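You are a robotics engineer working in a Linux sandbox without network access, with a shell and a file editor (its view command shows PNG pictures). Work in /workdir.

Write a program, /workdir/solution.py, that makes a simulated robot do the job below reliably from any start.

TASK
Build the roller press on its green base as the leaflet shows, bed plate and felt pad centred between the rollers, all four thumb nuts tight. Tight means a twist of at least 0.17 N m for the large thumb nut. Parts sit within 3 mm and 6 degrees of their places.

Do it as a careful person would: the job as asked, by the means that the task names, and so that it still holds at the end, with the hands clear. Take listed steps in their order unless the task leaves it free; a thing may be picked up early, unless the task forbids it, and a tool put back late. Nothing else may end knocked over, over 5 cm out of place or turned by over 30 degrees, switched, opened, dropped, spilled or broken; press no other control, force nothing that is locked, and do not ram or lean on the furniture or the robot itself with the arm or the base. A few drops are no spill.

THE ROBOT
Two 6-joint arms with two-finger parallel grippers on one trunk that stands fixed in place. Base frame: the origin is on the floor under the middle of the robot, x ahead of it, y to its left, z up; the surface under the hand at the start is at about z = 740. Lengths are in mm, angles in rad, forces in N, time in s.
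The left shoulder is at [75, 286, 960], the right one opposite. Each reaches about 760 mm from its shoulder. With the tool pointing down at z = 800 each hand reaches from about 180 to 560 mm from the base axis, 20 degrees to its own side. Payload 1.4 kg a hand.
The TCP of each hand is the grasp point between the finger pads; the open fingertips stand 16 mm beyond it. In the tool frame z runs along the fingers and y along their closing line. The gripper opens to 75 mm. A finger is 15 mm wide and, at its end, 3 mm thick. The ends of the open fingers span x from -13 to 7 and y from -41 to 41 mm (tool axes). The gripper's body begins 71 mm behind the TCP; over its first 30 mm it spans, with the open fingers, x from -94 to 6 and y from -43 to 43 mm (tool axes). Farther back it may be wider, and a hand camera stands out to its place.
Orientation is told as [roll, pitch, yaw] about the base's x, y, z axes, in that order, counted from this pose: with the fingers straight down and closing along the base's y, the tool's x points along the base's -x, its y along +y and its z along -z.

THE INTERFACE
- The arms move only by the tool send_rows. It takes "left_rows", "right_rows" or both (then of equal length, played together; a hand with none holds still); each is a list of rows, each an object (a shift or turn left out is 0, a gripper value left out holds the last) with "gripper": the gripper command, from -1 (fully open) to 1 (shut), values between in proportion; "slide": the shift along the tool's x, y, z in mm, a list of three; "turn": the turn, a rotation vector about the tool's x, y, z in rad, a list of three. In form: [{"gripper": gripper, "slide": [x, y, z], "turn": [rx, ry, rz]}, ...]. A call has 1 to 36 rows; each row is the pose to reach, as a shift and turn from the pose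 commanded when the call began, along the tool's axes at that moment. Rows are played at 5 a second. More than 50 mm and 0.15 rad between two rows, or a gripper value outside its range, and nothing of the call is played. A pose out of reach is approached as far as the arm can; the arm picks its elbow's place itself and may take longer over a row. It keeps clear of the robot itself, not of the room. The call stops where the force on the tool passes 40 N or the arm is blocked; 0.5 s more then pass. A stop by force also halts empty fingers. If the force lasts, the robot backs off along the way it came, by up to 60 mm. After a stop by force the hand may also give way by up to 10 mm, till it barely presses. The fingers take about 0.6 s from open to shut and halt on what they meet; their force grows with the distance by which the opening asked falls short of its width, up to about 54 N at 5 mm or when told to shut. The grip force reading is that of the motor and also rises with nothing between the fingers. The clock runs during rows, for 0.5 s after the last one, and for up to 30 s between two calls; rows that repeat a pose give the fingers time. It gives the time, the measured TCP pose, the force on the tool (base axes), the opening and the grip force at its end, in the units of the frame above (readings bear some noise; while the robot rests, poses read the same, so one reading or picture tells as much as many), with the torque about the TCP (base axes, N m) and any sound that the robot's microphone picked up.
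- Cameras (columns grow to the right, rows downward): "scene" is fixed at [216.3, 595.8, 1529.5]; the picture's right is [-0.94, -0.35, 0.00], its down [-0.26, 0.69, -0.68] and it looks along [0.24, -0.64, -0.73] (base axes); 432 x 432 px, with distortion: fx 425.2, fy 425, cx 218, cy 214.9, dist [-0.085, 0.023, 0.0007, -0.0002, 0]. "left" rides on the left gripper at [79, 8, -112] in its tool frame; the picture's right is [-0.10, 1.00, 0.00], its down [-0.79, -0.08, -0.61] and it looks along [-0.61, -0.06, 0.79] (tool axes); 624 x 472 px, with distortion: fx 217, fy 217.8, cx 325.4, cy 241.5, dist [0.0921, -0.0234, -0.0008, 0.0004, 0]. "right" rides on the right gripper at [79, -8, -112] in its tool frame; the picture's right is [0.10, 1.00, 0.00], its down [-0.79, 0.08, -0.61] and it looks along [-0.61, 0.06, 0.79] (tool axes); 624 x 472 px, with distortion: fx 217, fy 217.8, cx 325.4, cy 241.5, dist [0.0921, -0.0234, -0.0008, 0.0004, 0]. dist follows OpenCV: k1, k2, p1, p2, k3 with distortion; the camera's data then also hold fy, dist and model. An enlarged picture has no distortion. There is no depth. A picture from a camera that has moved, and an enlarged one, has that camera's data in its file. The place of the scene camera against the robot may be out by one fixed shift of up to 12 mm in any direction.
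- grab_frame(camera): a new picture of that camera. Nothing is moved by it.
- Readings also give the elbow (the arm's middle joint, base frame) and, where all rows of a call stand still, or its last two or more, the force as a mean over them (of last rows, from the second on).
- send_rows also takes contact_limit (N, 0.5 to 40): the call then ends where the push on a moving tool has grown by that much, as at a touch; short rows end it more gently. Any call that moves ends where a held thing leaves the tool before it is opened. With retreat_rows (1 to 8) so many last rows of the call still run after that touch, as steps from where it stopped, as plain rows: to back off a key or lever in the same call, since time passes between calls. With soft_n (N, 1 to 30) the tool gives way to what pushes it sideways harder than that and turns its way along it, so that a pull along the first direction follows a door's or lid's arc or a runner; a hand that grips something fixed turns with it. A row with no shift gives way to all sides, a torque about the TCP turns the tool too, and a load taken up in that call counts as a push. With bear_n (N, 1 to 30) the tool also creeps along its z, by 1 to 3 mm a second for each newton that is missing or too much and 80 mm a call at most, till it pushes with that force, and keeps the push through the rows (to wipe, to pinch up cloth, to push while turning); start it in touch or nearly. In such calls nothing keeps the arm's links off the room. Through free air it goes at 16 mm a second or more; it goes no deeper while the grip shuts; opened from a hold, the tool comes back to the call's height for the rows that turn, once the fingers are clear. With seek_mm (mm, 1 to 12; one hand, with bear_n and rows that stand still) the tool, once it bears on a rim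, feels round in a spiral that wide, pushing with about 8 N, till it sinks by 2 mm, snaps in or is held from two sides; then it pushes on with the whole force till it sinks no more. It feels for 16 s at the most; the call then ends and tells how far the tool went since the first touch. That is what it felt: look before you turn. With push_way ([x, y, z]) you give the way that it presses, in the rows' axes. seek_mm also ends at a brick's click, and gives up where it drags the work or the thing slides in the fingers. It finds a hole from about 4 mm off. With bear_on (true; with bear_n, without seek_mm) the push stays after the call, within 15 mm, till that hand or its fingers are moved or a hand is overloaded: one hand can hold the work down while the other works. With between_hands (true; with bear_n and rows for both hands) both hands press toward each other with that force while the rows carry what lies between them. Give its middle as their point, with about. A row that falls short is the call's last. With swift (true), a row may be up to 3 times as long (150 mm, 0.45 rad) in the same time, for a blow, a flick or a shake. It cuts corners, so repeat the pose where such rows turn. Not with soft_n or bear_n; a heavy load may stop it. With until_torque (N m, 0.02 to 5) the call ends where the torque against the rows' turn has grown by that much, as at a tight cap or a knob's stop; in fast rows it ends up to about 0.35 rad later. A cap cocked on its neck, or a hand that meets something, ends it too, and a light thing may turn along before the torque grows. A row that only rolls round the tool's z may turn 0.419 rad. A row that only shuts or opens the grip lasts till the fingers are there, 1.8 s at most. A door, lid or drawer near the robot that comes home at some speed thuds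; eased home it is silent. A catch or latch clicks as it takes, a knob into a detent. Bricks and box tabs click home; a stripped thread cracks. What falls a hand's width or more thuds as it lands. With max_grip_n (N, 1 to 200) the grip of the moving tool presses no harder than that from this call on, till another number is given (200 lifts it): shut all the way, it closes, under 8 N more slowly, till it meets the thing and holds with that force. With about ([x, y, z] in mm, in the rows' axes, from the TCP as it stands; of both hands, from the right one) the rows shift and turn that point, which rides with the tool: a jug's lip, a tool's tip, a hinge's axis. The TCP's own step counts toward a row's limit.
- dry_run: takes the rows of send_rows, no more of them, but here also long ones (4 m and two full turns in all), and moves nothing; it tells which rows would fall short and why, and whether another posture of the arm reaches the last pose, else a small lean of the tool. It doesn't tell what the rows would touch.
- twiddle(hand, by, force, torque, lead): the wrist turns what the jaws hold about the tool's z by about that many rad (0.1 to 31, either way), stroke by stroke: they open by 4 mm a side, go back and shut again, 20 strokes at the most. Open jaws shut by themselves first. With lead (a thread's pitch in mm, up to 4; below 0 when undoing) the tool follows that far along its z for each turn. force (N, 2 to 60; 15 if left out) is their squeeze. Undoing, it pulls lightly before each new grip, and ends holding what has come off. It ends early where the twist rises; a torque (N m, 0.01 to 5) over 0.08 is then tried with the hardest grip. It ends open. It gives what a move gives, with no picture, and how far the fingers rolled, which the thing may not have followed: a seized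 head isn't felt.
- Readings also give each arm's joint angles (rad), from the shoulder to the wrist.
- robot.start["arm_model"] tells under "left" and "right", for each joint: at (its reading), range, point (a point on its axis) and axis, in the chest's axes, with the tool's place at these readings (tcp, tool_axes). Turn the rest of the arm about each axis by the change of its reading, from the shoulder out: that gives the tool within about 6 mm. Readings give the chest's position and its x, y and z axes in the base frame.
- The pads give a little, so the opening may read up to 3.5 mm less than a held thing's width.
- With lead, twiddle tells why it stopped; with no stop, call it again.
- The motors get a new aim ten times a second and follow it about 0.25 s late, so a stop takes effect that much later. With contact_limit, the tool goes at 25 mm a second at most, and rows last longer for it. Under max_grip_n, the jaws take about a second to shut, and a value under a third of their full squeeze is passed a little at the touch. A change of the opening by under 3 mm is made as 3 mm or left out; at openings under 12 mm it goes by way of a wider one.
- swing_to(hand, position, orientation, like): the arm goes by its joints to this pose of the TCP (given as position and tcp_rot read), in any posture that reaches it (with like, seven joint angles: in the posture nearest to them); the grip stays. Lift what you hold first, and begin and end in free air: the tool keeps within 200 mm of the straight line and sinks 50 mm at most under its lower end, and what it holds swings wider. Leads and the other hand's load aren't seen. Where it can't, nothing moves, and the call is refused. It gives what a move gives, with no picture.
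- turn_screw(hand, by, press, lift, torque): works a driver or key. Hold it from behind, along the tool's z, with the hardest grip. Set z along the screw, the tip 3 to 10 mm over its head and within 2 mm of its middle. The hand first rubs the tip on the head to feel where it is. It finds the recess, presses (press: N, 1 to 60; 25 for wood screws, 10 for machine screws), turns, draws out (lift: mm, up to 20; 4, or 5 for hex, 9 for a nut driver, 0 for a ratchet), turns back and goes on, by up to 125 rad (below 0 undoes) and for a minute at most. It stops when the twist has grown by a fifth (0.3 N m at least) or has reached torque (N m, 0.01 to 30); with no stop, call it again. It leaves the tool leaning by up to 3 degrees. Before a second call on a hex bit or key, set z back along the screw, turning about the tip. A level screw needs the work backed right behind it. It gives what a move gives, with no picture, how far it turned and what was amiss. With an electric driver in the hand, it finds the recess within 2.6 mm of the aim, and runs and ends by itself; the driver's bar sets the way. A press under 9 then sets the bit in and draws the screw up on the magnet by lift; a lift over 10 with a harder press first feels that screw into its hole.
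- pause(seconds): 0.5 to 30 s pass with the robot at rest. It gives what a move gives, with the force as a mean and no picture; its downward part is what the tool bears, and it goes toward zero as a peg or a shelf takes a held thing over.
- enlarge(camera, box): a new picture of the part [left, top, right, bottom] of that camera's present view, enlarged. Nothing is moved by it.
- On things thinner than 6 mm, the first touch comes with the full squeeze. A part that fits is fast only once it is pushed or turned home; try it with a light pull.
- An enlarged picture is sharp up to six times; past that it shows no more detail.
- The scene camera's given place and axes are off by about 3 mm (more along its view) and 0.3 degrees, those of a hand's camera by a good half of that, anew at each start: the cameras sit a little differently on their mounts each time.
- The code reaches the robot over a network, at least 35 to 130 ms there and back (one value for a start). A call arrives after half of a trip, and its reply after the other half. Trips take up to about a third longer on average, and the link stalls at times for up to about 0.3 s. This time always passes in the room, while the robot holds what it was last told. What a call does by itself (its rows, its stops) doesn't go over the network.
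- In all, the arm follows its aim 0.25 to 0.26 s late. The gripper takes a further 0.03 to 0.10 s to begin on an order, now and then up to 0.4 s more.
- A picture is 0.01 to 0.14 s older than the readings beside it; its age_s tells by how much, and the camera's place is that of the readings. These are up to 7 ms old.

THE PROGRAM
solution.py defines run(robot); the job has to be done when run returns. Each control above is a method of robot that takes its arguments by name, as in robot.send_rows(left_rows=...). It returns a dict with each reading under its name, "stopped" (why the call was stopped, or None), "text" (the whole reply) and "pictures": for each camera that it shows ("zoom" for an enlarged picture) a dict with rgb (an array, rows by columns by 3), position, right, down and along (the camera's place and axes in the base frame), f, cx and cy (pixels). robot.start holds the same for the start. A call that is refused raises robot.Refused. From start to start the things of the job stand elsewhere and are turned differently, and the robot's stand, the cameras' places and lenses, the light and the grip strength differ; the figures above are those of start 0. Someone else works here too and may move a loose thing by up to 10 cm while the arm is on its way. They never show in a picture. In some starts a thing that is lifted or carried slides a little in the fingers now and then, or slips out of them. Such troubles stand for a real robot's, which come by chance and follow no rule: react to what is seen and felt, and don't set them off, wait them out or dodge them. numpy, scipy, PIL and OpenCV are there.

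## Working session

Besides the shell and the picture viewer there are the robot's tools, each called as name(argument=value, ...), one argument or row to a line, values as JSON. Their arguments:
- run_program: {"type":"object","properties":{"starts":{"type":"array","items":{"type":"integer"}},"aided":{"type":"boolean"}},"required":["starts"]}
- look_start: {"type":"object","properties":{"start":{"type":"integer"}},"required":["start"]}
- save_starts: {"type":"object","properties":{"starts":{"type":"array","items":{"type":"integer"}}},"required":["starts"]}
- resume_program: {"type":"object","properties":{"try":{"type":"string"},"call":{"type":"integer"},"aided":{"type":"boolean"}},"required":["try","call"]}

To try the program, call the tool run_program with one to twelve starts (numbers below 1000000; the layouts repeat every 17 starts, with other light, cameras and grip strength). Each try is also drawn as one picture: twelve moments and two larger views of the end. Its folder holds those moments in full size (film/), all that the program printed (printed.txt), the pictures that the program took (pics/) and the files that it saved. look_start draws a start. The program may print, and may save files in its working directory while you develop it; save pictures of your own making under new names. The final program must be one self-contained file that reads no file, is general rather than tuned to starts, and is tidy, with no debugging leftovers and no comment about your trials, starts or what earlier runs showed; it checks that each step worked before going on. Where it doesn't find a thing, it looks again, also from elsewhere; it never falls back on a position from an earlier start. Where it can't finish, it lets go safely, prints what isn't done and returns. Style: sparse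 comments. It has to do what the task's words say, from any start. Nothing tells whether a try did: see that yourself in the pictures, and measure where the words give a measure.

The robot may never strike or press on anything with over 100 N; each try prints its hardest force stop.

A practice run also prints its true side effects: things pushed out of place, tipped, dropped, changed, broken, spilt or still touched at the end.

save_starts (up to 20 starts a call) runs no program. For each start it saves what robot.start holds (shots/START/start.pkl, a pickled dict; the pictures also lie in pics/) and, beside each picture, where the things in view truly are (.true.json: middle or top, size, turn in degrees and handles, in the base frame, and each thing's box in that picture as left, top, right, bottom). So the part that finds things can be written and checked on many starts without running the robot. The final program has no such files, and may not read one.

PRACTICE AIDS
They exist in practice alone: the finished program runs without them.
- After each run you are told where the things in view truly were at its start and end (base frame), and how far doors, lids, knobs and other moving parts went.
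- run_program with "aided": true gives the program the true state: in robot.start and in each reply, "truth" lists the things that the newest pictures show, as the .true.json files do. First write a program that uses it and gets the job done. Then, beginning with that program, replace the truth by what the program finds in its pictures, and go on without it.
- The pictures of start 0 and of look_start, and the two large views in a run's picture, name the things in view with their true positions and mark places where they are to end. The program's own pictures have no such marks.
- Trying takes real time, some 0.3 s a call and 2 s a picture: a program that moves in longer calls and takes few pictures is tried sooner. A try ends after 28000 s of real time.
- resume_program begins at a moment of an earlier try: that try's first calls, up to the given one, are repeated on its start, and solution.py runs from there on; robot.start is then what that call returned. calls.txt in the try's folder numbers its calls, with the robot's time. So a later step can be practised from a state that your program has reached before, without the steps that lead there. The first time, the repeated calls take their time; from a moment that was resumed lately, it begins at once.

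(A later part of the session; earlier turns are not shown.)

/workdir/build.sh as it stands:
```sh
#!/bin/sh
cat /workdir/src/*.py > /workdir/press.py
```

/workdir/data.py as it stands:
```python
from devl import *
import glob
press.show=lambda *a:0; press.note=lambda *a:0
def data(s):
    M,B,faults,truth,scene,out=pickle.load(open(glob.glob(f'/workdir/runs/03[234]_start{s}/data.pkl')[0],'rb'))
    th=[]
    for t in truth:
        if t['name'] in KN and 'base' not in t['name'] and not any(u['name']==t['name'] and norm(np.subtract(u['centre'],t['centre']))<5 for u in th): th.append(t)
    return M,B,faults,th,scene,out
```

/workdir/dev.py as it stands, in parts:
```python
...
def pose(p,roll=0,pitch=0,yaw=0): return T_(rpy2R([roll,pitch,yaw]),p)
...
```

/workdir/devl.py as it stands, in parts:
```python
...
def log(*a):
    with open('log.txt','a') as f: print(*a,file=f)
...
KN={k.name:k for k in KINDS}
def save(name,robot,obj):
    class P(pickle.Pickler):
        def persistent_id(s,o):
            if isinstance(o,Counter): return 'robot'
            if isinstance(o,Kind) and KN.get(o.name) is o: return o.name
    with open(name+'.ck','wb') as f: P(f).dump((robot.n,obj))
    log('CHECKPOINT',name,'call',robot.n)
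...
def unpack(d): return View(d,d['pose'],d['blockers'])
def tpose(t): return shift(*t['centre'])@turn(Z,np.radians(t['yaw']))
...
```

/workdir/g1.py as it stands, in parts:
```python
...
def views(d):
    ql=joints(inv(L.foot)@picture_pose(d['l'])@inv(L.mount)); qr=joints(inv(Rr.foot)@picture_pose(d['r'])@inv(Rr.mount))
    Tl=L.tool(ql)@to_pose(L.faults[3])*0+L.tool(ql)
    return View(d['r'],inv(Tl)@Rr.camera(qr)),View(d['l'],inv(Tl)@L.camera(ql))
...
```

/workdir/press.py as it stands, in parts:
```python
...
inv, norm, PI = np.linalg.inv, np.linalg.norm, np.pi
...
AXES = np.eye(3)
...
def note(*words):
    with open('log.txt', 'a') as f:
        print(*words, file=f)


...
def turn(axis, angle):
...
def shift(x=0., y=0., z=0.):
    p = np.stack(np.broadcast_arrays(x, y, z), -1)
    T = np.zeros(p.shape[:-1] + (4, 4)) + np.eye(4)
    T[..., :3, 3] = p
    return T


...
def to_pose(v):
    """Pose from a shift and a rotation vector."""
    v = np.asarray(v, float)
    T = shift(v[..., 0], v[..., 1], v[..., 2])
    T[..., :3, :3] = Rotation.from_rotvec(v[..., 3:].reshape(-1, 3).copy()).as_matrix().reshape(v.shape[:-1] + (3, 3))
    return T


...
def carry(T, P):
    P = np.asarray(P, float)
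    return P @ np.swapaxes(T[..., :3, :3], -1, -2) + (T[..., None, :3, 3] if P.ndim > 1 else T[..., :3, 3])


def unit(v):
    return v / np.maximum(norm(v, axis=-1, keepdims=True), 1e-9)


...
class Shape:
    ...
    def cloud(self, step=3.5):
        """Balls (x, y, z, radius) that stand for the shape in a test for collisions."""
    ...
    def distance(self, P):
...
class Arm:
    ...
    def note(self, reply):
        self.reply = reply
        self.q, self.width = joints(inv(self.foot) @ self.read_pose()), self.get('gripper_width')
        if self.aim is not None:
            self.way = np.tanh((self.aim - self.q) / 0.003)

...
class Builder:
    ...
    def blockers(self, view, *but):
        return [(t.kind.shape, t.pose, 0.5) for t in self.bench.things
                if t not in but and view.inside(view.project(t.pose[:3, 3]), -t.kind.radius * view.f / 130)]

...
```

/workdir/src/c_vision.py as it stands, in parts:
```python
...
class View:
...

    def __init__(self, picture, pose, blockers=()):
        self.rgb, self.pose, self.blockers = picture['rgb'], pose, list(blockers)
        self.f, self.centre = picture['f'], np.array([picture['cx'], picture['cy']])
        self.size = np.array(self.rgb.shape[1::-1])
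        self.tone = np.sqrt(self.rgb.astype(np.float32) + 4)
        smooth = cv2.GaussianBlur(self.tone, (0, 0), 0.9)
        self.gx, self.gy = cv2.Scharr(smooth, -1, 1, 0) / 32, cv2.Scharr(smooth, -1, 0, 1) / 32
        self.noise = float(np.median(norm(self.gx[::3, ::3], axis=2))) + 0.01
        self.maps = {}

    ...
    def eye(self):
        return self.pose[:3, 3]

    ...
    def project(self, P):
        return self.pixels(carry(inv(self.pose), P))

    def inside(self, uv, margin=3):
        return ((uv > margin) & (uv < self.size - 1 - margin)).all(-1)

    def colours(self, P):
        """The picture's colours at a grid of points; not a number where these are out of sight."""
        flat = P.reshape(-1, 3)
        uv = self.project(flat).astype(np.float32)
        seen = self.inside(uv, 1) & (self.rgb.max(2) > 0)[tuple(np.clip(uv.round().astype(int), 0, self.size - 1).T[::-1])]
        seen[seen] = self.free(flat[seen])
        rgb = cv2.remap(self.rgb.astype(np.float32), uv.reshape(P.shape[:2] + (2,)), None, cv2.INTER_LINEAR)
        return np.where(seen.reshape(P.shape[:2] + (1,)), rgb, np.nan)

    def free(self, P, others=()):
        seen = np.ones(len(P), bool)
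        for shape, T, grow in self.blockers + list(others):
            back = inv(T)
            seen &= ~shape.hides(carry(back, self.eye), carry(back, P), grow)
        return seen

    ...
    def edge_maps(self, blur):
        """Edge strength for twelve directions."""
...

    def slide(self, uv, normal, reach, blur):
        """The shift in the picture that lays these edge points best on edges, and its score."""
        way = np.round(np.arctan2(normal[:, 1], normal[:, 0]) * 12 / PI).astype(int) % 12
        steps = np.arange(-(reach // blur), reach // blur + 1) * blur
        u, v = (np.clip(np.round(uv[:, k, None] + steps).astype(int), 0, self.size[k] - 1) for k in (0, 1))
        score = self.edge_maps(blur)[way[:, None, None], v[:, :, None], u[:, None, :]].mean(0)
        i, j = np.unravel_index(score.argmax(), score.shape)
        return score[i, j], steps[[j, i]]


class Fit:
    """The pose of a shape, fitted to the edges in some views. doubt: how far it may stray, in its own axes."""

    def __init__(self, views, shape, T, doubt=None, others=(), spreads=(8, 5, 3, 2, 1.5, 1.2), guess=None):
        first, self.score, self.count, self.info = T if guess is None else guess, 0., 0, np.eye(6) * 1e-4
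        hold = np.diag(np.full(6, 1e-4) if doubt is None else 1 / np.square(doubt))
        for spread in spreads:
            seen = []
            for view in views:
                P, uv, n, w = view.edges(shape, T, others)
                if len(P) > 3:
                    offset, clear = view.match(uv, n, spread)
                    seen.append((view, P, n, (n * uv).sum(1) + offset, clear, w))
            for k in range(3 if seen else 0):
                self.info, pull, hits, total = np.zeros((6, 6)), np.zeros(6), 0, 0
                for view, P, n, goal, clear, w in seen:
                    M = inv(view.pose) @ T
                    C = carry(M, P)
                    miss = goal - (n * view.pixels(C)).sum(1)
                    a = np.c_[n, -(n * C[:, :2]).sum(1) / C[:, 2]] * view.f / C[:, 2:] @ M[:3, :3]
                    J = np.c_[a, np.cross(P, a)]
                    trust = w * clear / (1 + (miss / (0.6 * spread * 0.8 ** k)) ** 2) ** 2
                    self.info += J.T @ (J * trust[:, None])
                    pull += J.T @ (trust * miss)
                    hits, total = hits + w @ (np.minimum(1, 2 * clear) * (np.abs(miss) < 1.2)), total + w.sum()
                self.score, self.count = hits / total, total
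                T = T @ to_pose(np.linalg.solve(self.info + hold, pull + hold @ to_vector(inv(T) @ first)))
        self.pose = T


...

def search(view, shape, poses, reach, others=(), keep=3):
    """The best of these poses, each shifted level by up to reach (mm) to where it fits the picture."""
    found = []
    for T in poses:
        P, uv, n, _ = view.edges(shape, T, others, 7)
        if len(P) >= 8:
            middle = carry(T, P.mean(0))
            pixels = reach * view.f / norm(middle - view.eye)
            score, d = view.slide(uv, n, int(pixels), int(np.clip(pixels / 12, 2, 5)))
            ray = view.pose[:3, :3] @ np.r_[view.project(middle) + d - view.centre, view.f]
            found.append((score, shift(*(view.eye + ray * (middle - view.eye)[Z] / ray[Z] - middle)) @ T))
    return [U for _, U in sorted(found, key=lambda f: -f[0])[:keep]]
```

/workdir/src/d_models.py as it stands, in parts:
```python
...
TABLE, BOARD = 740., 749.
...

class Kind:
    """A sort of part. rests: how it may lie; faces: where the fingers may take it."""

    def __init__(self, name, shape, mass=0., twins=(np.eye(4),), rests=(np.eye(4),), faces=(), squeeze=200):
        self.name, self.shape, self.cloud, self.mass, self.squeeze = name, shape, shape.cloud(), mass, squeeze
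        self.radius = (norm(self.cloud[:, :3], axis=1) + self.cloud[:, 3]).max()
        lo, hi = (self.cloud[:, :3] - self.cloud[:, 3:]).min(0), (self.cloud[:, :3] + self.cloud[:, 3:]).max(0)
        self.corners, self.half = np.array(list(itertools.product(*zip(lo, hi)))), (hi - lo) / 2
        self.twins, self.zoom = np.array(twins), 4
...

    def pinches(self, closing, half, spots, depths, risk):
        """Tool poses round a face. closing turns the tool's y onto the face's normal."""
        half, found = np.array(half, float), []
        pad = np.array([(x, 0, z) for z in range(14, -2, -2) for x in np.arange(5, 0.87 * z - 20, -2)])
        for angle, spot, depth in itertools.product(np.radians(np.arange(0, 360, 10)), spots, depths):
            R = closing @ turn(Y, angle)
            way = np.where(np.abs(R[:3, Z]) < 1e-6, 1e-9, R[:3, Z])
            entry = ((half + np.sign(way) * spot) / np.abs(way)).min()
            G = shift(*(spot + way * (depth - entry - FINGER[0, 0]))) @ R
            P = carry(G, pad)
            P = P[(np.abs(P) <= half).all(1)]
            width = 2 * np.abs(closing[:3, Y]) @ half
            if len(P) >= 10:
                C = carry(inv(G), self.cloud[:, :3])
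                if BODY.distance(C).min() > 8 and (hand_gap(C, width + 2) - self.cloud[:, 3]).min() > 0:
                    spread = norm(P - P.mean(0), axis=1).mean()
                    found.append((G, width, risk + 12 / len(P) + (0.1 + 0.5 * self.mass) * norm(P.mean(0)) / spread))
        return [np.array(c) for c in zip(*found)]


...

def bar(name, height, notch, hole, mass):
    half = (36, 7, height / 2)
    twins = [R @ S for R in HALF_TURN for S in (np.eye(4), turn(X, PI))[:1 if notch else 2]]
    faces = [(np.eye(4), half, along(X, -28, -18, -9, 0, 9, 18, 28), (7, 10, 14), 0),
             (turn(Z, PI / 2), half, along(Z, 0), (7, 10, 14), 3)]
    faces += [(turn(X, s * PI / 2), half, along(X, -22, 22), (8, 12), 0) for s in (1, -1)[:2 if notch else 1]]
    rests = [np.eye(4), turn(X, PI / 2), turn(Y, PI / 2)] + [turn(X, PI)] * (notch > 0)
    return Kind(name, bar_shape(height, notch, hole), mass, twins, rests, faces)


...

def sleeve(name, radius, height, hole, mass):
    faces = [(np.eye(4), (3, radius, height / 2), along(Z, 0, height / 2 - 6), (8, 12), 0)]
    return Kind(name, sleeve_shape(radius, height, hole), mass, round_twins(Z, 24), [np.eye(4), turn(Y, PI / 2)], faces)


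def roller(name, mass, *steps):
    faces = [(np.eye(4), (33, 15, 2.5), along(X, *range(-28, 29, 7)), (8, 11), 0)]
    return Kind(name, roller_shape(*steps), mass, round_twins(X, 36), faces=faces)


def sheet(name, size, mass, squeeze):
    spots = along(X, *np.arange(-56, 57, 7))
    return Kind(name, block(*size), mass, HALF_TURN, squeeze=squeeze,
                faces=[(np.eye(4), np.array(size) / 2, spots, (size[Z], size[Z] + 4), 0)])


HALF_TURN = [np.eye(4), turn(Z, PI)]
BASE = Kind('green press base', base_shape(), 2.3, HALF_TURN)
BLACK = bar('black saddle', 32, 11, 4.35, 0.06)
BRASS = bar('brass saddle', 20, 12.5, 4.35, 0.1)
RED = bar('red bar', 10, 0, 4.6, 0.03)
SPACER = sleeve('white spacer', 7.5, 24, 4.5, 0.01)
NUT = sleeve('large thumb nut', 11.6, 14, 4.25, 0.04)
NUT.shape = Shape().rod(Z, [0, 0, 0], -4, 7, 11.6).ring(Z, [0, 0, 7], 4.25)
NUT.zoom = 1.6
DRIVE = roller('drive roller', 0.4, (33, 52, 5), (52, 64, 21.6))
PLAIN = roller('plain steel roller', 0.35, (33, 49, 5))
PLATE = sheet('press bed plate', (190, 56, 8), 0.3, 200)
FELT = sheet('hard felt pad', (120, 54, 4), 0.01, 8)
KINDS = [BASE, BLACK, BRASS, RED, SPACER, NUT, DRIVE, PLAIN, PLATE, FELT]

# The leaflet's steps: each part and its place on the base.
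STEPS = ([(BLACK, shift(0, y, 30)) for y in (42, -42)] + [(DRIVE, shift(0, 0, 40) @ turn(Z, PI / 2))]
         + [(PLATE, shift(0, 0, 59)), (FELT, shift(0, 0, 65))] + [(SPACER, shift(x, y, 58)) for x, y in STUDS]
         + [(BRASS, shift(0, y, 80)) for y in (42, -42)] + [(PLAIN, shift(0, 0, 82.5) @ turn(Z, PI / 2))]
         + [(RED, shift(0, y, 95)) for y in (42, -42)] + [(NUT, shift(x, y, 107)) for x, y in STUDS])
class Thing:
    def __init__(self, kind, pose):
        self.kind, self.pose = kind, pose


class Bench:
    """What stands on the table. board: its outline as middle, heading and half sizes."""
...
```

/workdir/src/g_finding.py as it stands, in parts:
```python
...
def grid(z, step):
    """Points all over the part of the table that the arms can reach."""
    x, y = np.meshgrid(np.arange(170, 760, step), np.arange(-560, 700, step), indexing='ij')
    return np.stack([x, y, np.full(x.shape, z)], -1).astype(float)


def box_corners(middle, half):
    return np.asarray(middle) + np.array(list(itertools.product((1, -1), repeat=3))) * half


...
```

View /workdir/tmp/m.png

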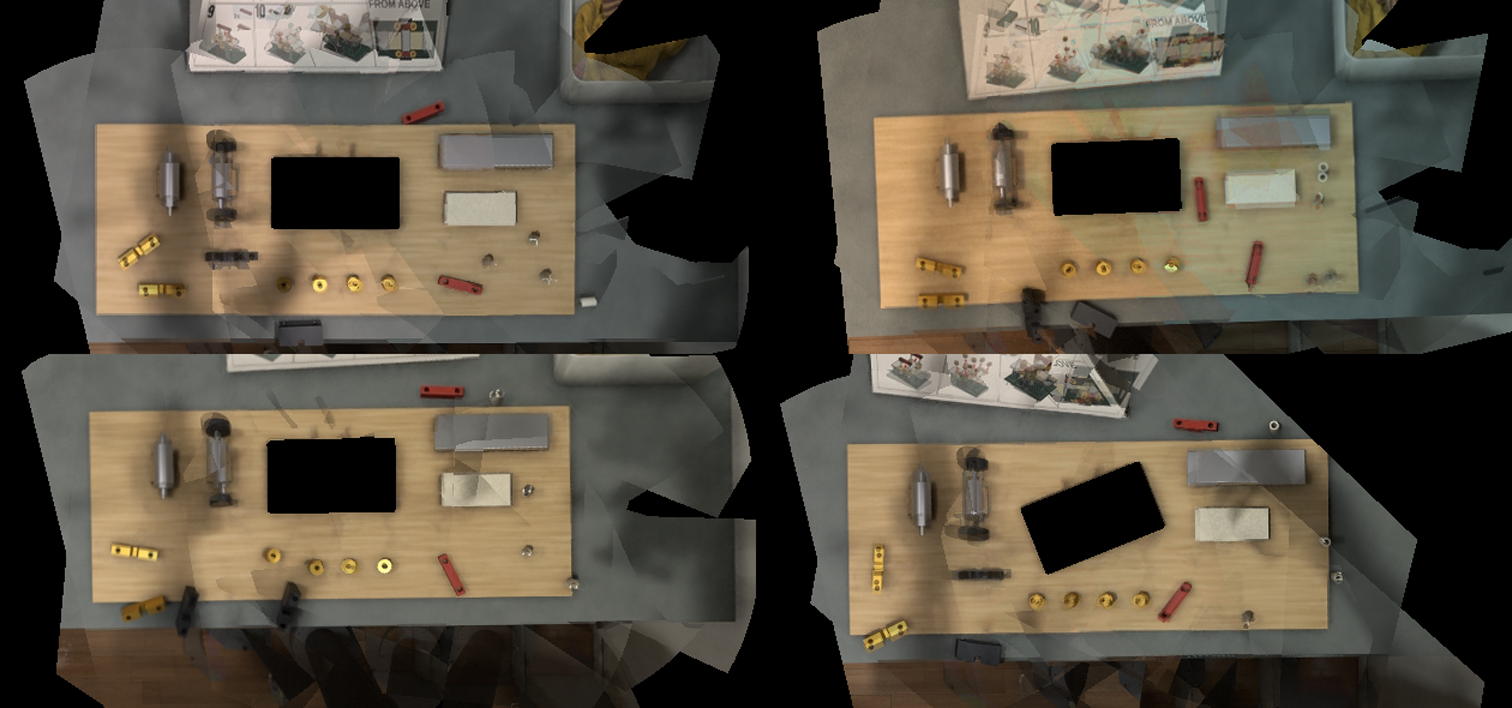

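```bash
cd /workdir; cat >> data.py <<'E'
def woods(B,out):
    ring=carry(B,[(x,y,0) for x in range(-130,131,6) for y in range(-82,83,6) if abs(x)>115 or abs(y)>68])[None]; W={}
    for n,p,d,zs in out:
        v=unpack(d); v.blockers.append((BASE.shape,B,2)); W.setdefault(n,[]).append(v.colours(ring)[0])
    return {n:np.nanmedian(np.vstack(c),0) for n,c in W.items()}
def tposes(M,t):
    T=M@tpose(t)
    if 'roller' in t['name']: return T@turn(Z,PI/2)
    if t['tilt']>60: return T@(turn(Y,PI/2) if 'spacer' in t['name'] else turn(X,PI/2))
    return T
E
cat > d2.py <<'E'
from data import *
S={}
def feat(c,w):
    l=np.log((c+4)/(w+4)); return np.stack([l[...,0]-l[...,1],l[...,1]-l[...,2],l[...,1]],-1)
for s in range(17):
    M,B,faults,th,scene,out=data(s); W=woods(B,out)
    if s<6: print(s,W)
    for n,p,d,zs in out:
        for t,z in zs:
            v=unpack(z); k=KN[t['name']]; T=tposes(M,t)
            m=np.zeros(v.rgb.shape[:2],np.uint8); cv2.fillConvexPoly(m,cv2.convexHull(v.project(carry(T,k.corners*.6)).astype(np.int32)),1)
            f=feat(cv2.blur(v.rgb.astype(np.float32),(3,3))[m>0][::7],W[n])
            if len(f): S.setdefault(k.name,[]).append(f[np.random.randint(len(f),size=200)])
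        v=unpack(d); v.blockers.append((BASE.shape,B,2)); pl=carry(M,[t for t in th if 'plate' in t['name']][0]['centre'])
        for name,P in (('wood',shift(pl[0]-110,pl[1]+265,749)@np.array([[x,y,0,1] for x in range(-140,141,9) for y in range(-380,381,9)]).T),('table',shift(pl[0]+70,pl[1]+265,740)@np.array([[x,y,0,1] for x in range(0,41,9) for y in range(-400,400,9)]+[[x,y,0,1] for x in range(-300,0,9) for y in (-440,-460,440,460)]).T)):
            f=feat(v.colours(P.T[None,:,:3])[0],W[n]); S.setdefault(name,[]).append(f[np.isfinite(f[:,0])])
for k,f in S.items():
    f=np.vstack(f); p=np.percentile(f,[3,15,50,85,97],axis=0).T.round(2); print('%-20s'%k,'u',p[0],'v',p[1],'l',p[2])
E
python3 d2.py 2>&1 | grep -v Warn
```

```text
0 {'right': array([165.924, 144.145, 109.748], dtype=float32), 'left': array([157.332, 135.881, 101.189], dtype=float32)}
1 {'right': array([200.896, 168.971, 126.498], dtype=float32), 'left': array([181.047, 165.18 , 128.227], dtype=float32)}
2 {'right': array([152.918, 133.211,  94.02 ], dtype=float32), 'left': array([145.443, 121.521,  83.882], dtype=float32)}
3 {'right': array([155.797, 130.625,  92.156], dtype=float32), 'left': array([169.76 , 140.234,  98.441], dtype=float32)}
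4 {'right': array([171.177, 143.082, 103.242], dtype=float32), 'left': array([129.562, 106.374,  71.942], dtype=float32)}
5 {'right': array([205.938, 176.4  , 129.926], dtype=float32), 'left': array([171.346, 141.025, 103.498], dtype=float32)}
red bar              u [0.31 0.43 0.6  0.75 0.82] v [-0.25 -0.23 -0.19 -0.12 -0.02] l [-1.54 -1.03 -0.75 -0.48 -0.39]
press bed plate      u [-0.16 -0.16 -0.15 -0.13 -0.12] v [-0.31 -0.31 -0.29 -0.26 -0.23] l [-1.13 -0.83 -0.1   0.16  0.32]
hard felt pad        u [-0.14 -0.12 -0.11 -0.1  -0.1 ] v [-0.26 -0.2  -0.18 -0.16 -0.14] l [-1.07 -0.43  0.19  0.32  0.37]
wood                 u [-0.15 -0.03 -0.    0.02  0.06] v [-0.29 -0.09 -0.01  0.02  0.09] l [-0.87 -0.45 -0.03  0.11  0.26]
table                u [-0.22 -0.21 -0.19 -0.18 -0.12] v [-0.29 -0.27 -0.26 -0.25 -0.22] l [-0.92 -0.54 -0.33 -0.22  0.21]
black saddle         u [-0.21 -0.19 -0.17 -0.13  0.01] v [-0.38 -0.35 -0.33 -0.27 -0.02] l [-2.46 -1.65 -1.02 -0.6  -0.49]
white spacer         u [-0.14 -0.13 -0.1  -0.    0.1 ] v [-0.23 -0.22 -0.17 -0.02  0.19] l [-2.68 -1.32 -0.29  0.32  0.4 ]
drive roller         u [-0.18 -0.17 -0.14 -0.02  0.01] v [-0.33 -0.31 -0.27 -0.07 -0.01] l [-0.78 -0.54 -0.31  0.19  0.57]
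large thumb nut      u [-0.13 -0.02  0.06  0.12  0.3 ] v [-0.05  0.18  0.46  0.58  0.81] l [-2.86 -1.27 -0.14  0.47  0.58]
brass saddle         u [-0.14  0.    0.07  0.19  0.3 ] v [0.14 0.41 0.5  0.76 1.3 ] l [-1.03 -0.7  -0.15  0.4   0.59]
plain steel roller   u [-0.17 -0.15 -0.13 -0.1  -0.05] v [-0.32 -0.31 -0.27 -0.23 -0.15] l [-0.83 -0.69 -0.47 -0.14  0.06]
```

```bash
cd /workdir; python3 - <<'E'
s=open('src/c_vision.py').read()
i=s.index("    def slide(self"); j=s.index("class Fit:")
s=s[:i]+'''    def slide(self, uv, normal, reach, blur, tinted=None):
        """The shift in the picture that lays these edge points best on edges, and its score.
        tinted: points within the outline, and a map of where the colour suits them."""
        way = np.round(np.arctan2(normal[:, 1], normal[:, 0]) * 12 / PI).astype(int) % 12
        steps = np.arange(-(reach // blur), reach // blur + 1) * blur

        def cells(points):
            u, v = (np.clip(np.round(points[:, k, None] + steps).astype(int), 0, self.size[k] - 1) for k in (0, 1))
            return v[:, :, None], u[:, None, :]

        score = self.edge_maps(blur)[(way[:, None, None],) + cells(uv)].mean(0)
        if tinted:
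            score = score * (0.3 + tinted[1][cells(tinted[0])].mean(0))
        i, j = np.unravel_index(score.argmax(), score.shape)
        return score[i, j], steps[[j, i]]


'''+s[j:]
s=s.replace("def search(view, shape, poses, reach, others=(), keep=3):","def search(view, shape, poses, reach, others=(), keep=3, core=None, suits=None):")
s=s.replace("            score, d = view.slide(uv, n, int(pixels), int(np.clip(pixels / 12, 2, 5)))","""            tinted = None if core is None else (view.project(carry(T, core)), suits)
            score, d = view.slide(uv, n, int(pixels), int(np.clip(pixels / 10, 2, 5)), tinted)""")
s=s.replace("def __init__(self, picture, pose, blockers=()):\n        self.rgb, self.pose, self.blockers = picture['rgb'], pose, list(blockers)","def __init__(self, picture, pose, blockers=(), wood=None):\n        self.rgb, self.pose, self.blockers, self.wood = picture['rgb'], pose, list(blockers), wood")
s=s.replace('''    def colours(self, P):''','''    def tints(self, rgb):
        """Redness, yellowness and brightness as against the board's wood."""
        r, g, b = np.moveaxis(np.log((rgb + 4) / (self.wood + 4)), -1, 0)
        return np.stack([r - g, g - b, g], -1)

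    def colours(self, P, others=()):''').replace("seen[seen] = self.free(flat[seen])","seen[seen] = self.free(flat[seen], others)")
open('src/c_vision.py','w').write(s)

s=open('src/d_models.py').read()
i=s.index("class Kind:"); j=s.index("    def pinches(")
s=s[:i]+'''# The least and most redness, yellowness and brightness of the materials.
GREEN, WOOD = [(-2, -1, -4), (-.33, 0, 0)], [(-.07, -.11, -2), (.1, .11, 1)]
DARK, STEEL = [(-.26, -.5, -5), (-.06, -.2, -.45)], [(-.22, -.4, -3), (-.05, -.17, 1)]
GOLD, CRIMSON, CREAM = [(-.2, .15, -4), (.4, 3, 1)], [(.22, -.4, -4), (2, .3, 1)], [(-.16, -.24, -3), (0, -.04, 1)]


def likeness(tints, colour):
    return np.clip(np.minimum(tints - colour[0], colour[1] - tints) / [.05, .06, .2] + 0.5, 0, 1).min(-1)


class Kind:
    """A sort of part. rests: how it may lie; faces: where the fingers may take it."""

    def __init__(self, name, colour, shape, mass=0., twins=(np.eye(4),), rests=(np.eye(4),), faces=(), squeeze=200):
        self.name, self.colour, self.shape, self.mass, self.squeeze = name, np.array(colour), shape, mass, squeeze
        self.cloud, self.twins, self.detail = shape.cloud(), np.array(twins), 5
        self.radius = (norm(self.cloud[:, :3], axis=1) + self.cloud[:, 3]).max()
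        lo, hi = (self.cloud[:, :3] - self.cloud[:, 3:]).min(0), (self.cloud[:, :3] + self.cloud[:, 3:]).max(0)
        self.corners, self.half = np.array(list(itertools.product(*zip(lo, hi)))), (hi - lo) / 2
        P = np.random.default_rng(0).uniform(lo, hi, (2000, 3))
        self.core = P[shape.distance(P) < -1.2][:40]
        self.rests = [shift(0, 0, np.abs(R[Z, :3]) @ self.half) @ R for R in rests]
        if faces:
            self.grasps, self.widths, self.risks = (np.concatenate(c) for c in zip(*(self.pinches(*f) for f in faces)))

'''+s[j:]
s=s.replace("def bar(name, height","def bar(name, colour, height").replace("Kind(name, bar_shape","Kind(name, colour, bar_shape")
s=s.replace("def sleeve(name, radius","def sleeve(name, colour, radius").replace("Kind(name, sleeve_shape","Kind(name, colour, sleeve_shape")
s=s.replace("Kind(name, roller_shape","Kind(name, STEEL, roller_shape").replace("def sheet(name, size","def sheet(name, colour, size").replace("Kind(name, block","Kind(name, colour, block")
for a,c in (("'green press base'","GREEN"),("'black saddle'","DARK"),("'brass saddle'","GOLD"),("'red bar'","CRIMSON"),("'white spacer'","CREAM"),("'large thumb nut'","GOLD"),("'press bed plate'","STEEL"),("'hard felt pad'","CREAM")):
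    s=s.replace(a+",",a+", "+c+",")
s=s.replace("NUT.zoom = 1.6","NUT.detail = 2.1")
s=s.replace("    def __init__(self, kind, pose):\n        self.kind, self.pose = kind, pose","    def __init__(self, kind, pose, flat=False):\n        self.kind, self.pose, self.flat = kind, pose, flat")
open('src/d_models.py','w').write(s)

s=open('src/g_finding.py').read()
s+='''def wood_colour(views, base):
    ring = carry(base, [(x, y, 0) for x in range(-130, 131, 6) for y in range(-82, 83, 6) if abs(x) > 115 or abs(y) > 68])
    return np.nanmedian(np.hstack([v.colours(ring[None], [(BASE.shape, base, 2)]) for v in views])[0], 0)


def wood_votes(view, base):
    """For each point of the table: how much this view says that the board is there, and how much it says at all."""
    P = grid(BOARD, 3)
    wooden = likeness(view.tints(view.colours(P, [(BASE.shape, base, 3)])), np.array(WOOD))
    weight = np.isfinite(wooden) * ((view.eye[Z] - BOARD) * 300 / ((P - view.eye) ** 2).sum(-1)) ** 3
    return np.array([np.nan_to_num(wooden) * weight, weight])


def board_outline(votes):
    lead = cv2.resize(votes[0] / (votes[1] + 1e-9), None, fx=3, fy=3)
    mask = cv2.morphologyEx((cv2.GaussianBlur(lead, (0, 0), 3) > 0.45).astype(np.uint8), cv2.MORPH_OPEN, np.ones((25, 25)))
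    largest = max(cv2.findContours(mask, cv2.RETR_EXTERNAL, cv2.CHAIN_APPROX_SIMPLE)[0], key=cv2.contourArea)
    a, b, c, _ = cv2.boxPoints(cv2.minAreaRect(largest))[:, ::-1] + grid(0, 3)[0, 0, :2] - 1
    return shift(*(a + c) / 2, BOARD) @ turn(Z, np.arctan2(*(b - a)[::-1])), np.array([norm(b - a), norm(c - b)]) / 2


def blobs(view, bench, margin):
    """Patches that are neither board nor table nor a known thing: their points and tints, the likeliest first."""
    P = grid(BOARD + 3, 3)
    tints = view.tints(view.colours(P, [(t.kind.shape, t.pose, 5) for t in bench.things]))
    inward, seen = bench.inward(P), np.isfinite(tints[..., 2])
    on, off = (norm(tints[..., :2] - back, axis=2) / width for back, width in (((0, 0), 0.12), ((-.19, -.26), 0.075)))
    light = np.clip(np.nan_to_num(tints[..., 2], nan=-0.2) * 50 + 200, 0, 255).astype(np.uint8)
    contrast = np.abs(light - cv2.medianBlur(light, 21).astype(float)) / 14
    odd = np.where(inward > 0, np.maximum(on, contrast * (inward > 8)), np.maximum(off, contrast * (inward < -8))) > 1
    odd &= seen & (inward > -margin) & (norm(P[..., :2] - view.eye[:2], axis=2) < 0.9 * (view.eye[Z] - BOARD))
    odd &= P[..., X] > P[inward > 0][:, X].min() - 55
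    count, labels = cv2.connectedComponents((cv2.GaussianBlur(odd.astype(np.float32), (0, 0), 1.5) > 0.55).astype(np.uint8))
    found = [labels == k for k in range(1, count)]
    found = sorted((m for m in found if m.sum() >= 6), key=lambda m: -min(inward[m].mean(), 0) - 0.01 * min(m.sum(), 900))
    return [(P[m], tints[m]) for m in found]


def lying_ways(kind, spot, bench):
    """Poses in which a part may lie at a spot: flat, or leaning on the board's edge."""
    inward, poses = bench.inward(spot), []
    uphill = unit(np.array([bench.inward(spot + e) - bench.inward(spot - e) for e in AXES]))
    for rest in kind.rests:
        alike = np.sum((rest @ kind.twins)[:, Z, :3] @ rest[Z, :3] > 0.999)
        radius = norm(carry(rest, kind.corners)[:, :2], axis=1).max()
        count = int(2 * PI / alike * radius / 5.5) + 1
        turned = turn(Z, np.arange(count) * 2 * PI / alike / count) @ rest
        poses += [(shift(*spot[:2], z) @ T, True) for z, may in ((BOARD, inward > -12), (TABLE, inward < 12)) if may for T in turned]
        for lean in (0.15, 0.3, 0.45) if abs(inward) < radius and rest[Z, 3] < 20 else ():
            for T in to_pose(np.r_[0, 0, 0, lean * np.cross(uphill, AXES[Z])]) @ turned:
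                P = carry(T, kind.corners)
                if 7 < np.ptp(P @ uphill) * np.sin(lean) < 26:
                    poses.append((shift(*spot[:2], TABLE - P[:, Z].min()) @ T, False))
    return poses


def judge(view, kind, fit, others):
    """How well edges and colour bear out a fit, from 0 to 1."""
    tints = view.tints(view.colours(carry(fit.pose, kind.core)[None], others)[0])
    seen = np.isfinite(tints[:, 0])
    if seen.mean() < 0.7:
        return 0.
    return fit.score * min(1, likeness(tints[seen], kind.colour).mean() / (0.3 if kind in (SPACER, NUT) else 0.55))


def settle(view, thing, bench, others=(), spreads=(5, 3, 2, 1.5, 1.2), starts=None):
    """Fits a thing that lies flat, or one that leans or is propped up, from a rough pose."""
    up = np.abs(thing.pose[Z, :3])
    doubt = np.r_[20 - 19 * up, 0.015 + 0.2 * up] if thing.flat else np.r_[20 - 14 * up, np.full(3, 0.15)]
    return max((Fit([view], thing.kind.shape, T, doubt, others, spreads, thing.pose) for T in starts or [thing.pose]),
               key=lambda f: f.score)


def recognise(view, kind, spot, reach, bench, others):
    """The best fit of a part near a spot, as a rating and a thing."""
    suits = likeness(view.tints(cv2.blur(view.rgb.astype(np.float32), (3, 3))), kind.colour)
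    ways, best = lying_ways(kind, spot, bench), (0., None)
    lift = shift(0, 0, 6 * (kind in PROPPED))
    for flat in (True, False):
        poses = [lift @ T for T, level in ways if level == flat]
        for T in search(view, kind.shape, poses, reach, others, 5, kind.core, suits):
            thing = Thing(kind, T, flat and kind not in PROPPED)
            fit = settle(view, thing, bench, others)
            thing.pose, P = fit.pose, carry(fit.pose, kind.cloud[:, :3])
            aloft = (P[:, Z] - kind.cloud[:, 3] - np.where(bench.inward(P) > 4, BOARD, TABLE)).min()
            propped = flat and bench.inward(fit.pose[:3, 3]) > -4
            rating = judge(view, kind, fit, others) - 0.04 * (not flat) - 0.05 * max(-3 - aloft, aloft - 3 - 10 * propped, 0)
            if rating > best[0]:
                best = rating, thing
    return best


def scan(wide, look, bench, wanted, margin=60):
    """Adds to the bench what a view shows of the wanted parts; look gives a close view of some points."""
    tried = []
    while wanted:
        fresh = [b for b in blobs(wide, bench, margin)
                 if not any(norm(b[0].mean(0) - p) < 8 for p in tried)]
        before = len(wanted)
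        for P, tints in fresh:
            spot, extent = P.mean(0), 2 * norm(P - P.mean(0), axis=1).max() + 8
            kinds = [k for k in KINDS if k in wanted and 0.6 * k.half.max() * 2 < extent < 4 * k.half.max() + 100
                     and likeness(tints, k.colour).sum() * 9 > 0.1 * np.sort(2 * k.half)[::2].prod()]
            if any(norm(spot - t.pose[:3, 3]) < extent / 2 + t.kind.radius for t in bench.things[len(bench.things) - before + len(wanted):]):
                continue
            tried.append(spot)
            if kinds:
                view = look(box_corners(spot, [max(k.radius for k in kinds) + 25] * 2 + [15]))
                others = blockers(view, bench.things)
                rating, thing = max((recognise(view, k, spot, np.clip(extent / 2 - k.half.max(), 4, 45) + 12, bench, others)
                                     for k in kinds), key=lambda r: r[0])
                note('  blob', spot[:2].round(), round(extent), [k.name[:7] for k in kinds], '%.2f' % rating, thing and thing.kind.name)
                if rating > 0.56:
                    thing.rating = rating
                    bench.things.append(thing)
                    wanted.remove(thing.kind)
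        if len(wanted) == before:
            return


def blockers(view, things):
    return [(t.kind.shape, t.pose, 0.5) for t in things
            if view.inside(view.project(t.pose[:3, 3]), -1.5 * t.kind.radius * view.f / norm(t.pose[:3, 3] - view.eye))]


'''
open('src/g_finding.py','w').write(s)
s=open('src/d_models.py').read()
s=s.replace("\n\n# The leaflet's steps","\nPROPPED = [DRIVE, PLAIN, PLATE, FELT]\n\n# The leaflet's steps")
open('src/d_models.py','w').write(s)
E
./build.sh; cat > d3.py <<'E'
from data import *
import warnings; warnings.simplefilter('ignore')
if '-v' in sys.argv: press.note=print
def detect(s):
    M,B,faults,th,scene,out=data(s); W=woods(B,out); views=[]
    for n,p,d,zs in out:
        v=unpack(d); v.wood=W[n]; views.append(v)
    t0=time.time(); board,half=board_outline(sum(wood_votes(v,B) for v in views))
    bench=Bench([Thing(BASE,B,True)],board,half); wanted=[k for k,_ in STEPS]; n=[0]
    for v,o in zip(views,out):
        def look(P):
            n[0]+=1; c=P.mean(0); z=[d for t,d in o[3] if norm(carry(M,t['centre'])[:2]-c[:2])<22]
            d=dict(z[0] if z else o[2]); k=min(2.2*norm(c-v.eye)/d['f'],1 if z else 3)
            if not z:
                uv=v.project(c); lo=np.clip(uv-[312/k,236/k],0,None).astype(int); d['rgb']=d['rgb'][lo[1]:lo[1]+int(472/k),lo[0]:lo[0]+int(624/k)]; d['cx']-=lo[0]; d['cy']-=lo[1]
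            d.update(rgb=cv2.resize(d['rgb'],None,fx=k,fy=k,interpolation=cv2.INTER_AREA if k<1 else cv2.INTER_CUBIC),f=d['f']*k,cx=(d['cx']+.5)*k-.5,cy=(d['cy']+.5)*k-.5)
            w=unpack(d); w.wood=v.wood; return w
        scan(v,look,bench,wanted)
    bad=[]
    for t in bench.things[1:]:
        c=[x for x in th if x['name']==t.kind.name]; x=min(c,key=lambda x:norm(carry(M,x['centre'])-t.pose[:3,3])); e=t.pose[:3,3]-carry(M,x['centre'])
        tilt=np.degrees(np.arccos(min(1,abs(t.pose[2,2]))))
        if t.kind is NUT and norm(e)>20: e*=0; x=dict(tilt=0)
        if norm(e)>8 or (abs(tilt-x['tilt'])>7 and 'roller' not in t.kind.name) or t.rating<.62 or t.pose[2,2]<-.5: bad.append('%s%s e%s tilt%.0f/%.0f r%.2f'%(t.kind.name[:9],t.pose[:2,3].round(),e.round(),tilt,x['tilt'],t.rating))
    print(s,half.round(),'looks',n[0],'%.0fs'%(time.time()-t0),'MISSING'*bool(wanted),[k.name for k in wanted],*bad,flush=True)
    return bench,faults
if __name__=='__main__':
    for s in [int(a) for a in sys.argv[1:] if a!='-v']:
        bench,faults=detect(s)
        class R: n=0
        os.chdir('/workdir/tmp'); save('bench%d'%s,R,(bench,faults))
E
(python3 d3.py 0 1 2 3 4 5 6 7 8 > tmp/o1 2>&1 & python3 d3.py 9 10 11 12 13 14 15 16 > tmp/o2 2>&1; wait; cat tmp/o1 tmp/o2)
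```

```text
0 [401. 161.] looks 37 35s MISSING ['black saddle', 'drive roller'] white spa[517. 178.] e[-167.  487.    4.] tilt90/0 r0.63 large thu[405.  92.] e[ 3. -1.  0.] tilt0/0 r0.62 large thu[406.  23.] e[ 2. -1.  0.] tilt0/0 r0.59 press bed[ 629. -265.] e[ 7.  2. -8.] tilt3/0 r0.95 brass sad[390. 286.] e[-0.  1.  0.] tilt2/0 r0.87 brass sad[422. 291.] e[1. 1. 1.] tilt1/0 r1.00
1 [401. 161.] looks 33 23s MISSING ['large thumb nut'] plain ste[ 572. -141.] e[  56. -480.   -9.] tilt9/4 r0.60 large thu[363.  24.] e[ 0. -0.  0.] tilt90/0 r0.62 press bed[ 607. -202.] e[21.  1. -5.] tilt15/0 r0.58 red bar[ 381. -145.] e[ 4. -1. 31.] tilt90/0 r0.57 large thu[359. 141.] e[1. 1. 0.] tilt0/0 r0.58 large thu[362.  81.] e[ 0. -0. -0.] tilt0/0 r0.57 brass sad[395. 344.] e[ 2. -0.  0.] tilt1/0 r0.94
2 [403. 161.] looks 39 35s  [] large thu[406. 136.] e[ 1. -0.  0.] tilt0/0 r0.57 large thu[433. 221.] e[0. 0. 0.] tilt90/0 r0.61 large thu[407.  78.] e[ 0. -0.  0.] tilt0/0 r0.57 press bed[ 630. -211.] e[ 3.  0. -8.] tilt2/0 r0.92 white spa[ 435. -233.] e[ 1. -1.  0.] tilt0/0 r0.57 brass sad[451. 406.] e[1. 2. 0.] tilt3/0 r0.86
3 [161. 402.] looks 39 33s MISSING ['large thumb nut', 'large thumb nut'] white spa[ 478. -226.] e[ 3. -1.  0.] tilt0/0 r0.58 press bed[280. -46.] e[-295.   88.  -12.] tilt13/0 r0.66 black sad[317.  74.] e[ 1. -1. -0.] tilt0/0 r0.79 large thu[354. 160.] e[-0. -0.  0.] tilt0/0 r0.58 brass sad[367. 458.] e[-2. -1.  0.] tilt1/0 r0.78 black sad[299. 417.] e[-1. -2. -0.] tilt0/0 r0.76
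4 [161. 401.] looks 36 26s MISSING ['black saddle', 'large thumb nut', 'large thumb nut', 'large thumb nut'] white spa[ 333. -292.] e[0. 2. 0.] tilt0/0 r0.59 red bar[343. -96.] e[-0. -3. 31.] tilt90/0 r0.60 black sad[347. 268.] e[-1.  2. -0.] tilt1/0 r0.60 brass sad[284. 368.] e[ 0. -0.  0.] tilt0/0 r0.78
5 [161. 401.] looks 36 32s MISSING ['black saddle', 'black saddle', 'large thumb nut'] press bed[624.   5.] e[102. 186.  -5.] tilt14/0 r0.58 plain ste[ 510. -118.] e[  31. -481.   -3.] tilt8/4 r0.59 large thu[309.   1.] e[-0. -0. -0.] tilt0/0 r0.59 brass sad[356. 377.] e[0. 1. 0.] tilt1/0 r0.84
6 [400. 161.] looks 28 22s MISSING ['black saddle'] press bed[ 507. -127.] e[ 5. -2.  1.] tilt26/0 r0.69 black sad[330. 318.] e[ 1. -1. -0.] tilt0/0 r0.56 brass sad[278. 431.] e[1. 1. 0.] tilt2/0 r0.85 brass sad[342. 468.] e[1. 2. 0.] tilt3/0 r0.88
7 [403. 161.] looks 32 29s MISSING ['black saddle'] white spa[ 387. -167.] e[-0. -2.  0.] tilt0/0 r0.61 white spa[722.  -0.] e[212. 135. -14.] tilt90/0 r0.60 large thu[358. 164.] e[ 0. -0.  0.] tilt0/0 r0.61 press bed[278. -69.] e[-300.    2.   -6.] tilt10/0 r0.57 black sad[457. 583.] e[1. 4. 1.] tilt1/0 r0.99 brass sad[400. 485.] e[1. 3. 1.] tilt2/0 r0.90
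8 [162. 402.] looks 47 30s MISSING ['black saddle', 'large thumb nut'] press bed[ 523. -197.] e[ 4. 48. -5.] tilt3/0 r0.57 large thu[320. 115.] e[2. 0. 0.] tilt0/0 r0.56 large thu[313.  -0.] e[-0.  1. -0.] tilt0/0 r0.61 large thu[303.  67.] e[-0. -0. -0.] tilt0/0 r0.57 brass sad[288. 313.] e[-1.  1.  0.] tilt1/0 r0.58
9 [400. 161.] looks 25 19s  [] press bed[ 511. -125.] e[3. 1. 3.] tilt27/0 r0.85
10 [161. 402.] looks 42 34s MISSING ['black saddle'] press bed[ 565. -162.] e[ 2. 21. -6.] tilt4/0 r0.65 large thu[352.  56.] e[-0. -0. -0.] tilt0/0 r0.57 large thu[337. -21.] e[-0. -0. -0.] tilt0/0 r0.58
11 [401. 161.] looks 42 35s MISSING ['black saddle', 'black saddle', 'large thumb nut'] red bar[ 315. -131.] e[-5.  1.  0.] tilt0/0 r0.57 white spa[ 294. -258.] e[-5. -0.  0.] tilt0/0 r0.61 white spa[ 286. -226.] e[-5.  0. -0.] tilt0/0 r0.56 press bed[ 543. -164.] e[ 5. -1.  3.] tilt27/0 r0.82 large thu[316.  64.] e[ 0. -0.  0.] tilt0/0 r0.61 large thu[314. 122.] e[ 0. -0.  0.] tilt0/0 r0.56 brass sad[315. 395.] e[1. 1. 0.] tilt0/0 r0.97 brass sad[263. 391.] e[ 1.  0. -0.] tilt0/0 r0.57
12 [403. 162.] looks 36 35s MISSING ['black saddle'] large thu[392.  73.] e[ 0. -0.  0.] tilt0/0 r0.58 white spa[ 460. -185.] e[ 0. -1.  0.] tilt0/0 r0.60 white spa[313. 180.] e[-146.  364.  -14.] tilt90/0 r0.58 press bed[ 619. -152.] e[  5.   3. -11.] tilt3/0 r0.75 brass sad[342. 429.] e[1. 2. 0.] tilt1/0 r0.82 brass sad[422. 395.] e[1. 2. 0.] tilt1/0 r0.94
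13 [402. 161.] looks 34 33s MISSING ['black saddle', 'white spacer'] large thu[351.  56.] e[ 0. -0. -0.] tilt0/0 r0.62 press bed[570. -76.] e[ 2. 44. -5.] tilt2/0 r0.61 black sad[389. 325.] e[1. 2. 0.] tilt0/0 r0.56 brass sad[404. 494.] e[2. 2. 0.] tilt1/0 r0.76
14 [402. 161.] looks 31 25s MISSING ['black saddle', 'black saddle'] hard felt[533. -97.] e[ 3. -3. -9.] tilt9/0 r0.71 large thu[584. 404.] e[0. 0. 0.] tilt90/0 r0.59
15 [402. 161.] looks 39 35s MISSING ['black saddle', 'drive roller'] hard felt[ 477. -133.] e[ 3. 10.  1.] tilt3/0 r0.62 red bar[630.  63.] e[ 5.  1. -6.] tilt17/20 r0.84 large thu[352.  65.] e[ 0. -0. -0.] tilt0/0 r0.61 black sad[280. 321.] e[-1.  2. -6.] tilt11/11 r0.56 press bed[ 572. -146.] e[ 6. 22. -6.] tilt3/0 r0.69 white spa[ 491. -197.] e[ 1. 29. -4.] tilt90/0 r0.58 brass sad[491. 261.] e[ 121. -119.   26.] tilt89/0 r0.70 brass sad[309. 420.] e[-1. -1.  0.] tilt0/0 r0.91
16 [402. 162.] looks 49 40s MISSING ['black saddle'] red bar[ 382. -150.] e[1. 2. 5.] tilt9/0 r0.75 large thu[412.  25.] e[ 0. -0. -0.] tilt0/0 r0.57 press bed[ 626. -208.] e[  4.   2. -11.] tilt4/0 r0.58 large thu[400.  79.] e[ 0. -0.  0.] tilt0/0 r0.62 large thu[403. -38.] e[ 0. -0. -0.] tilt0/0 r0.58
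```

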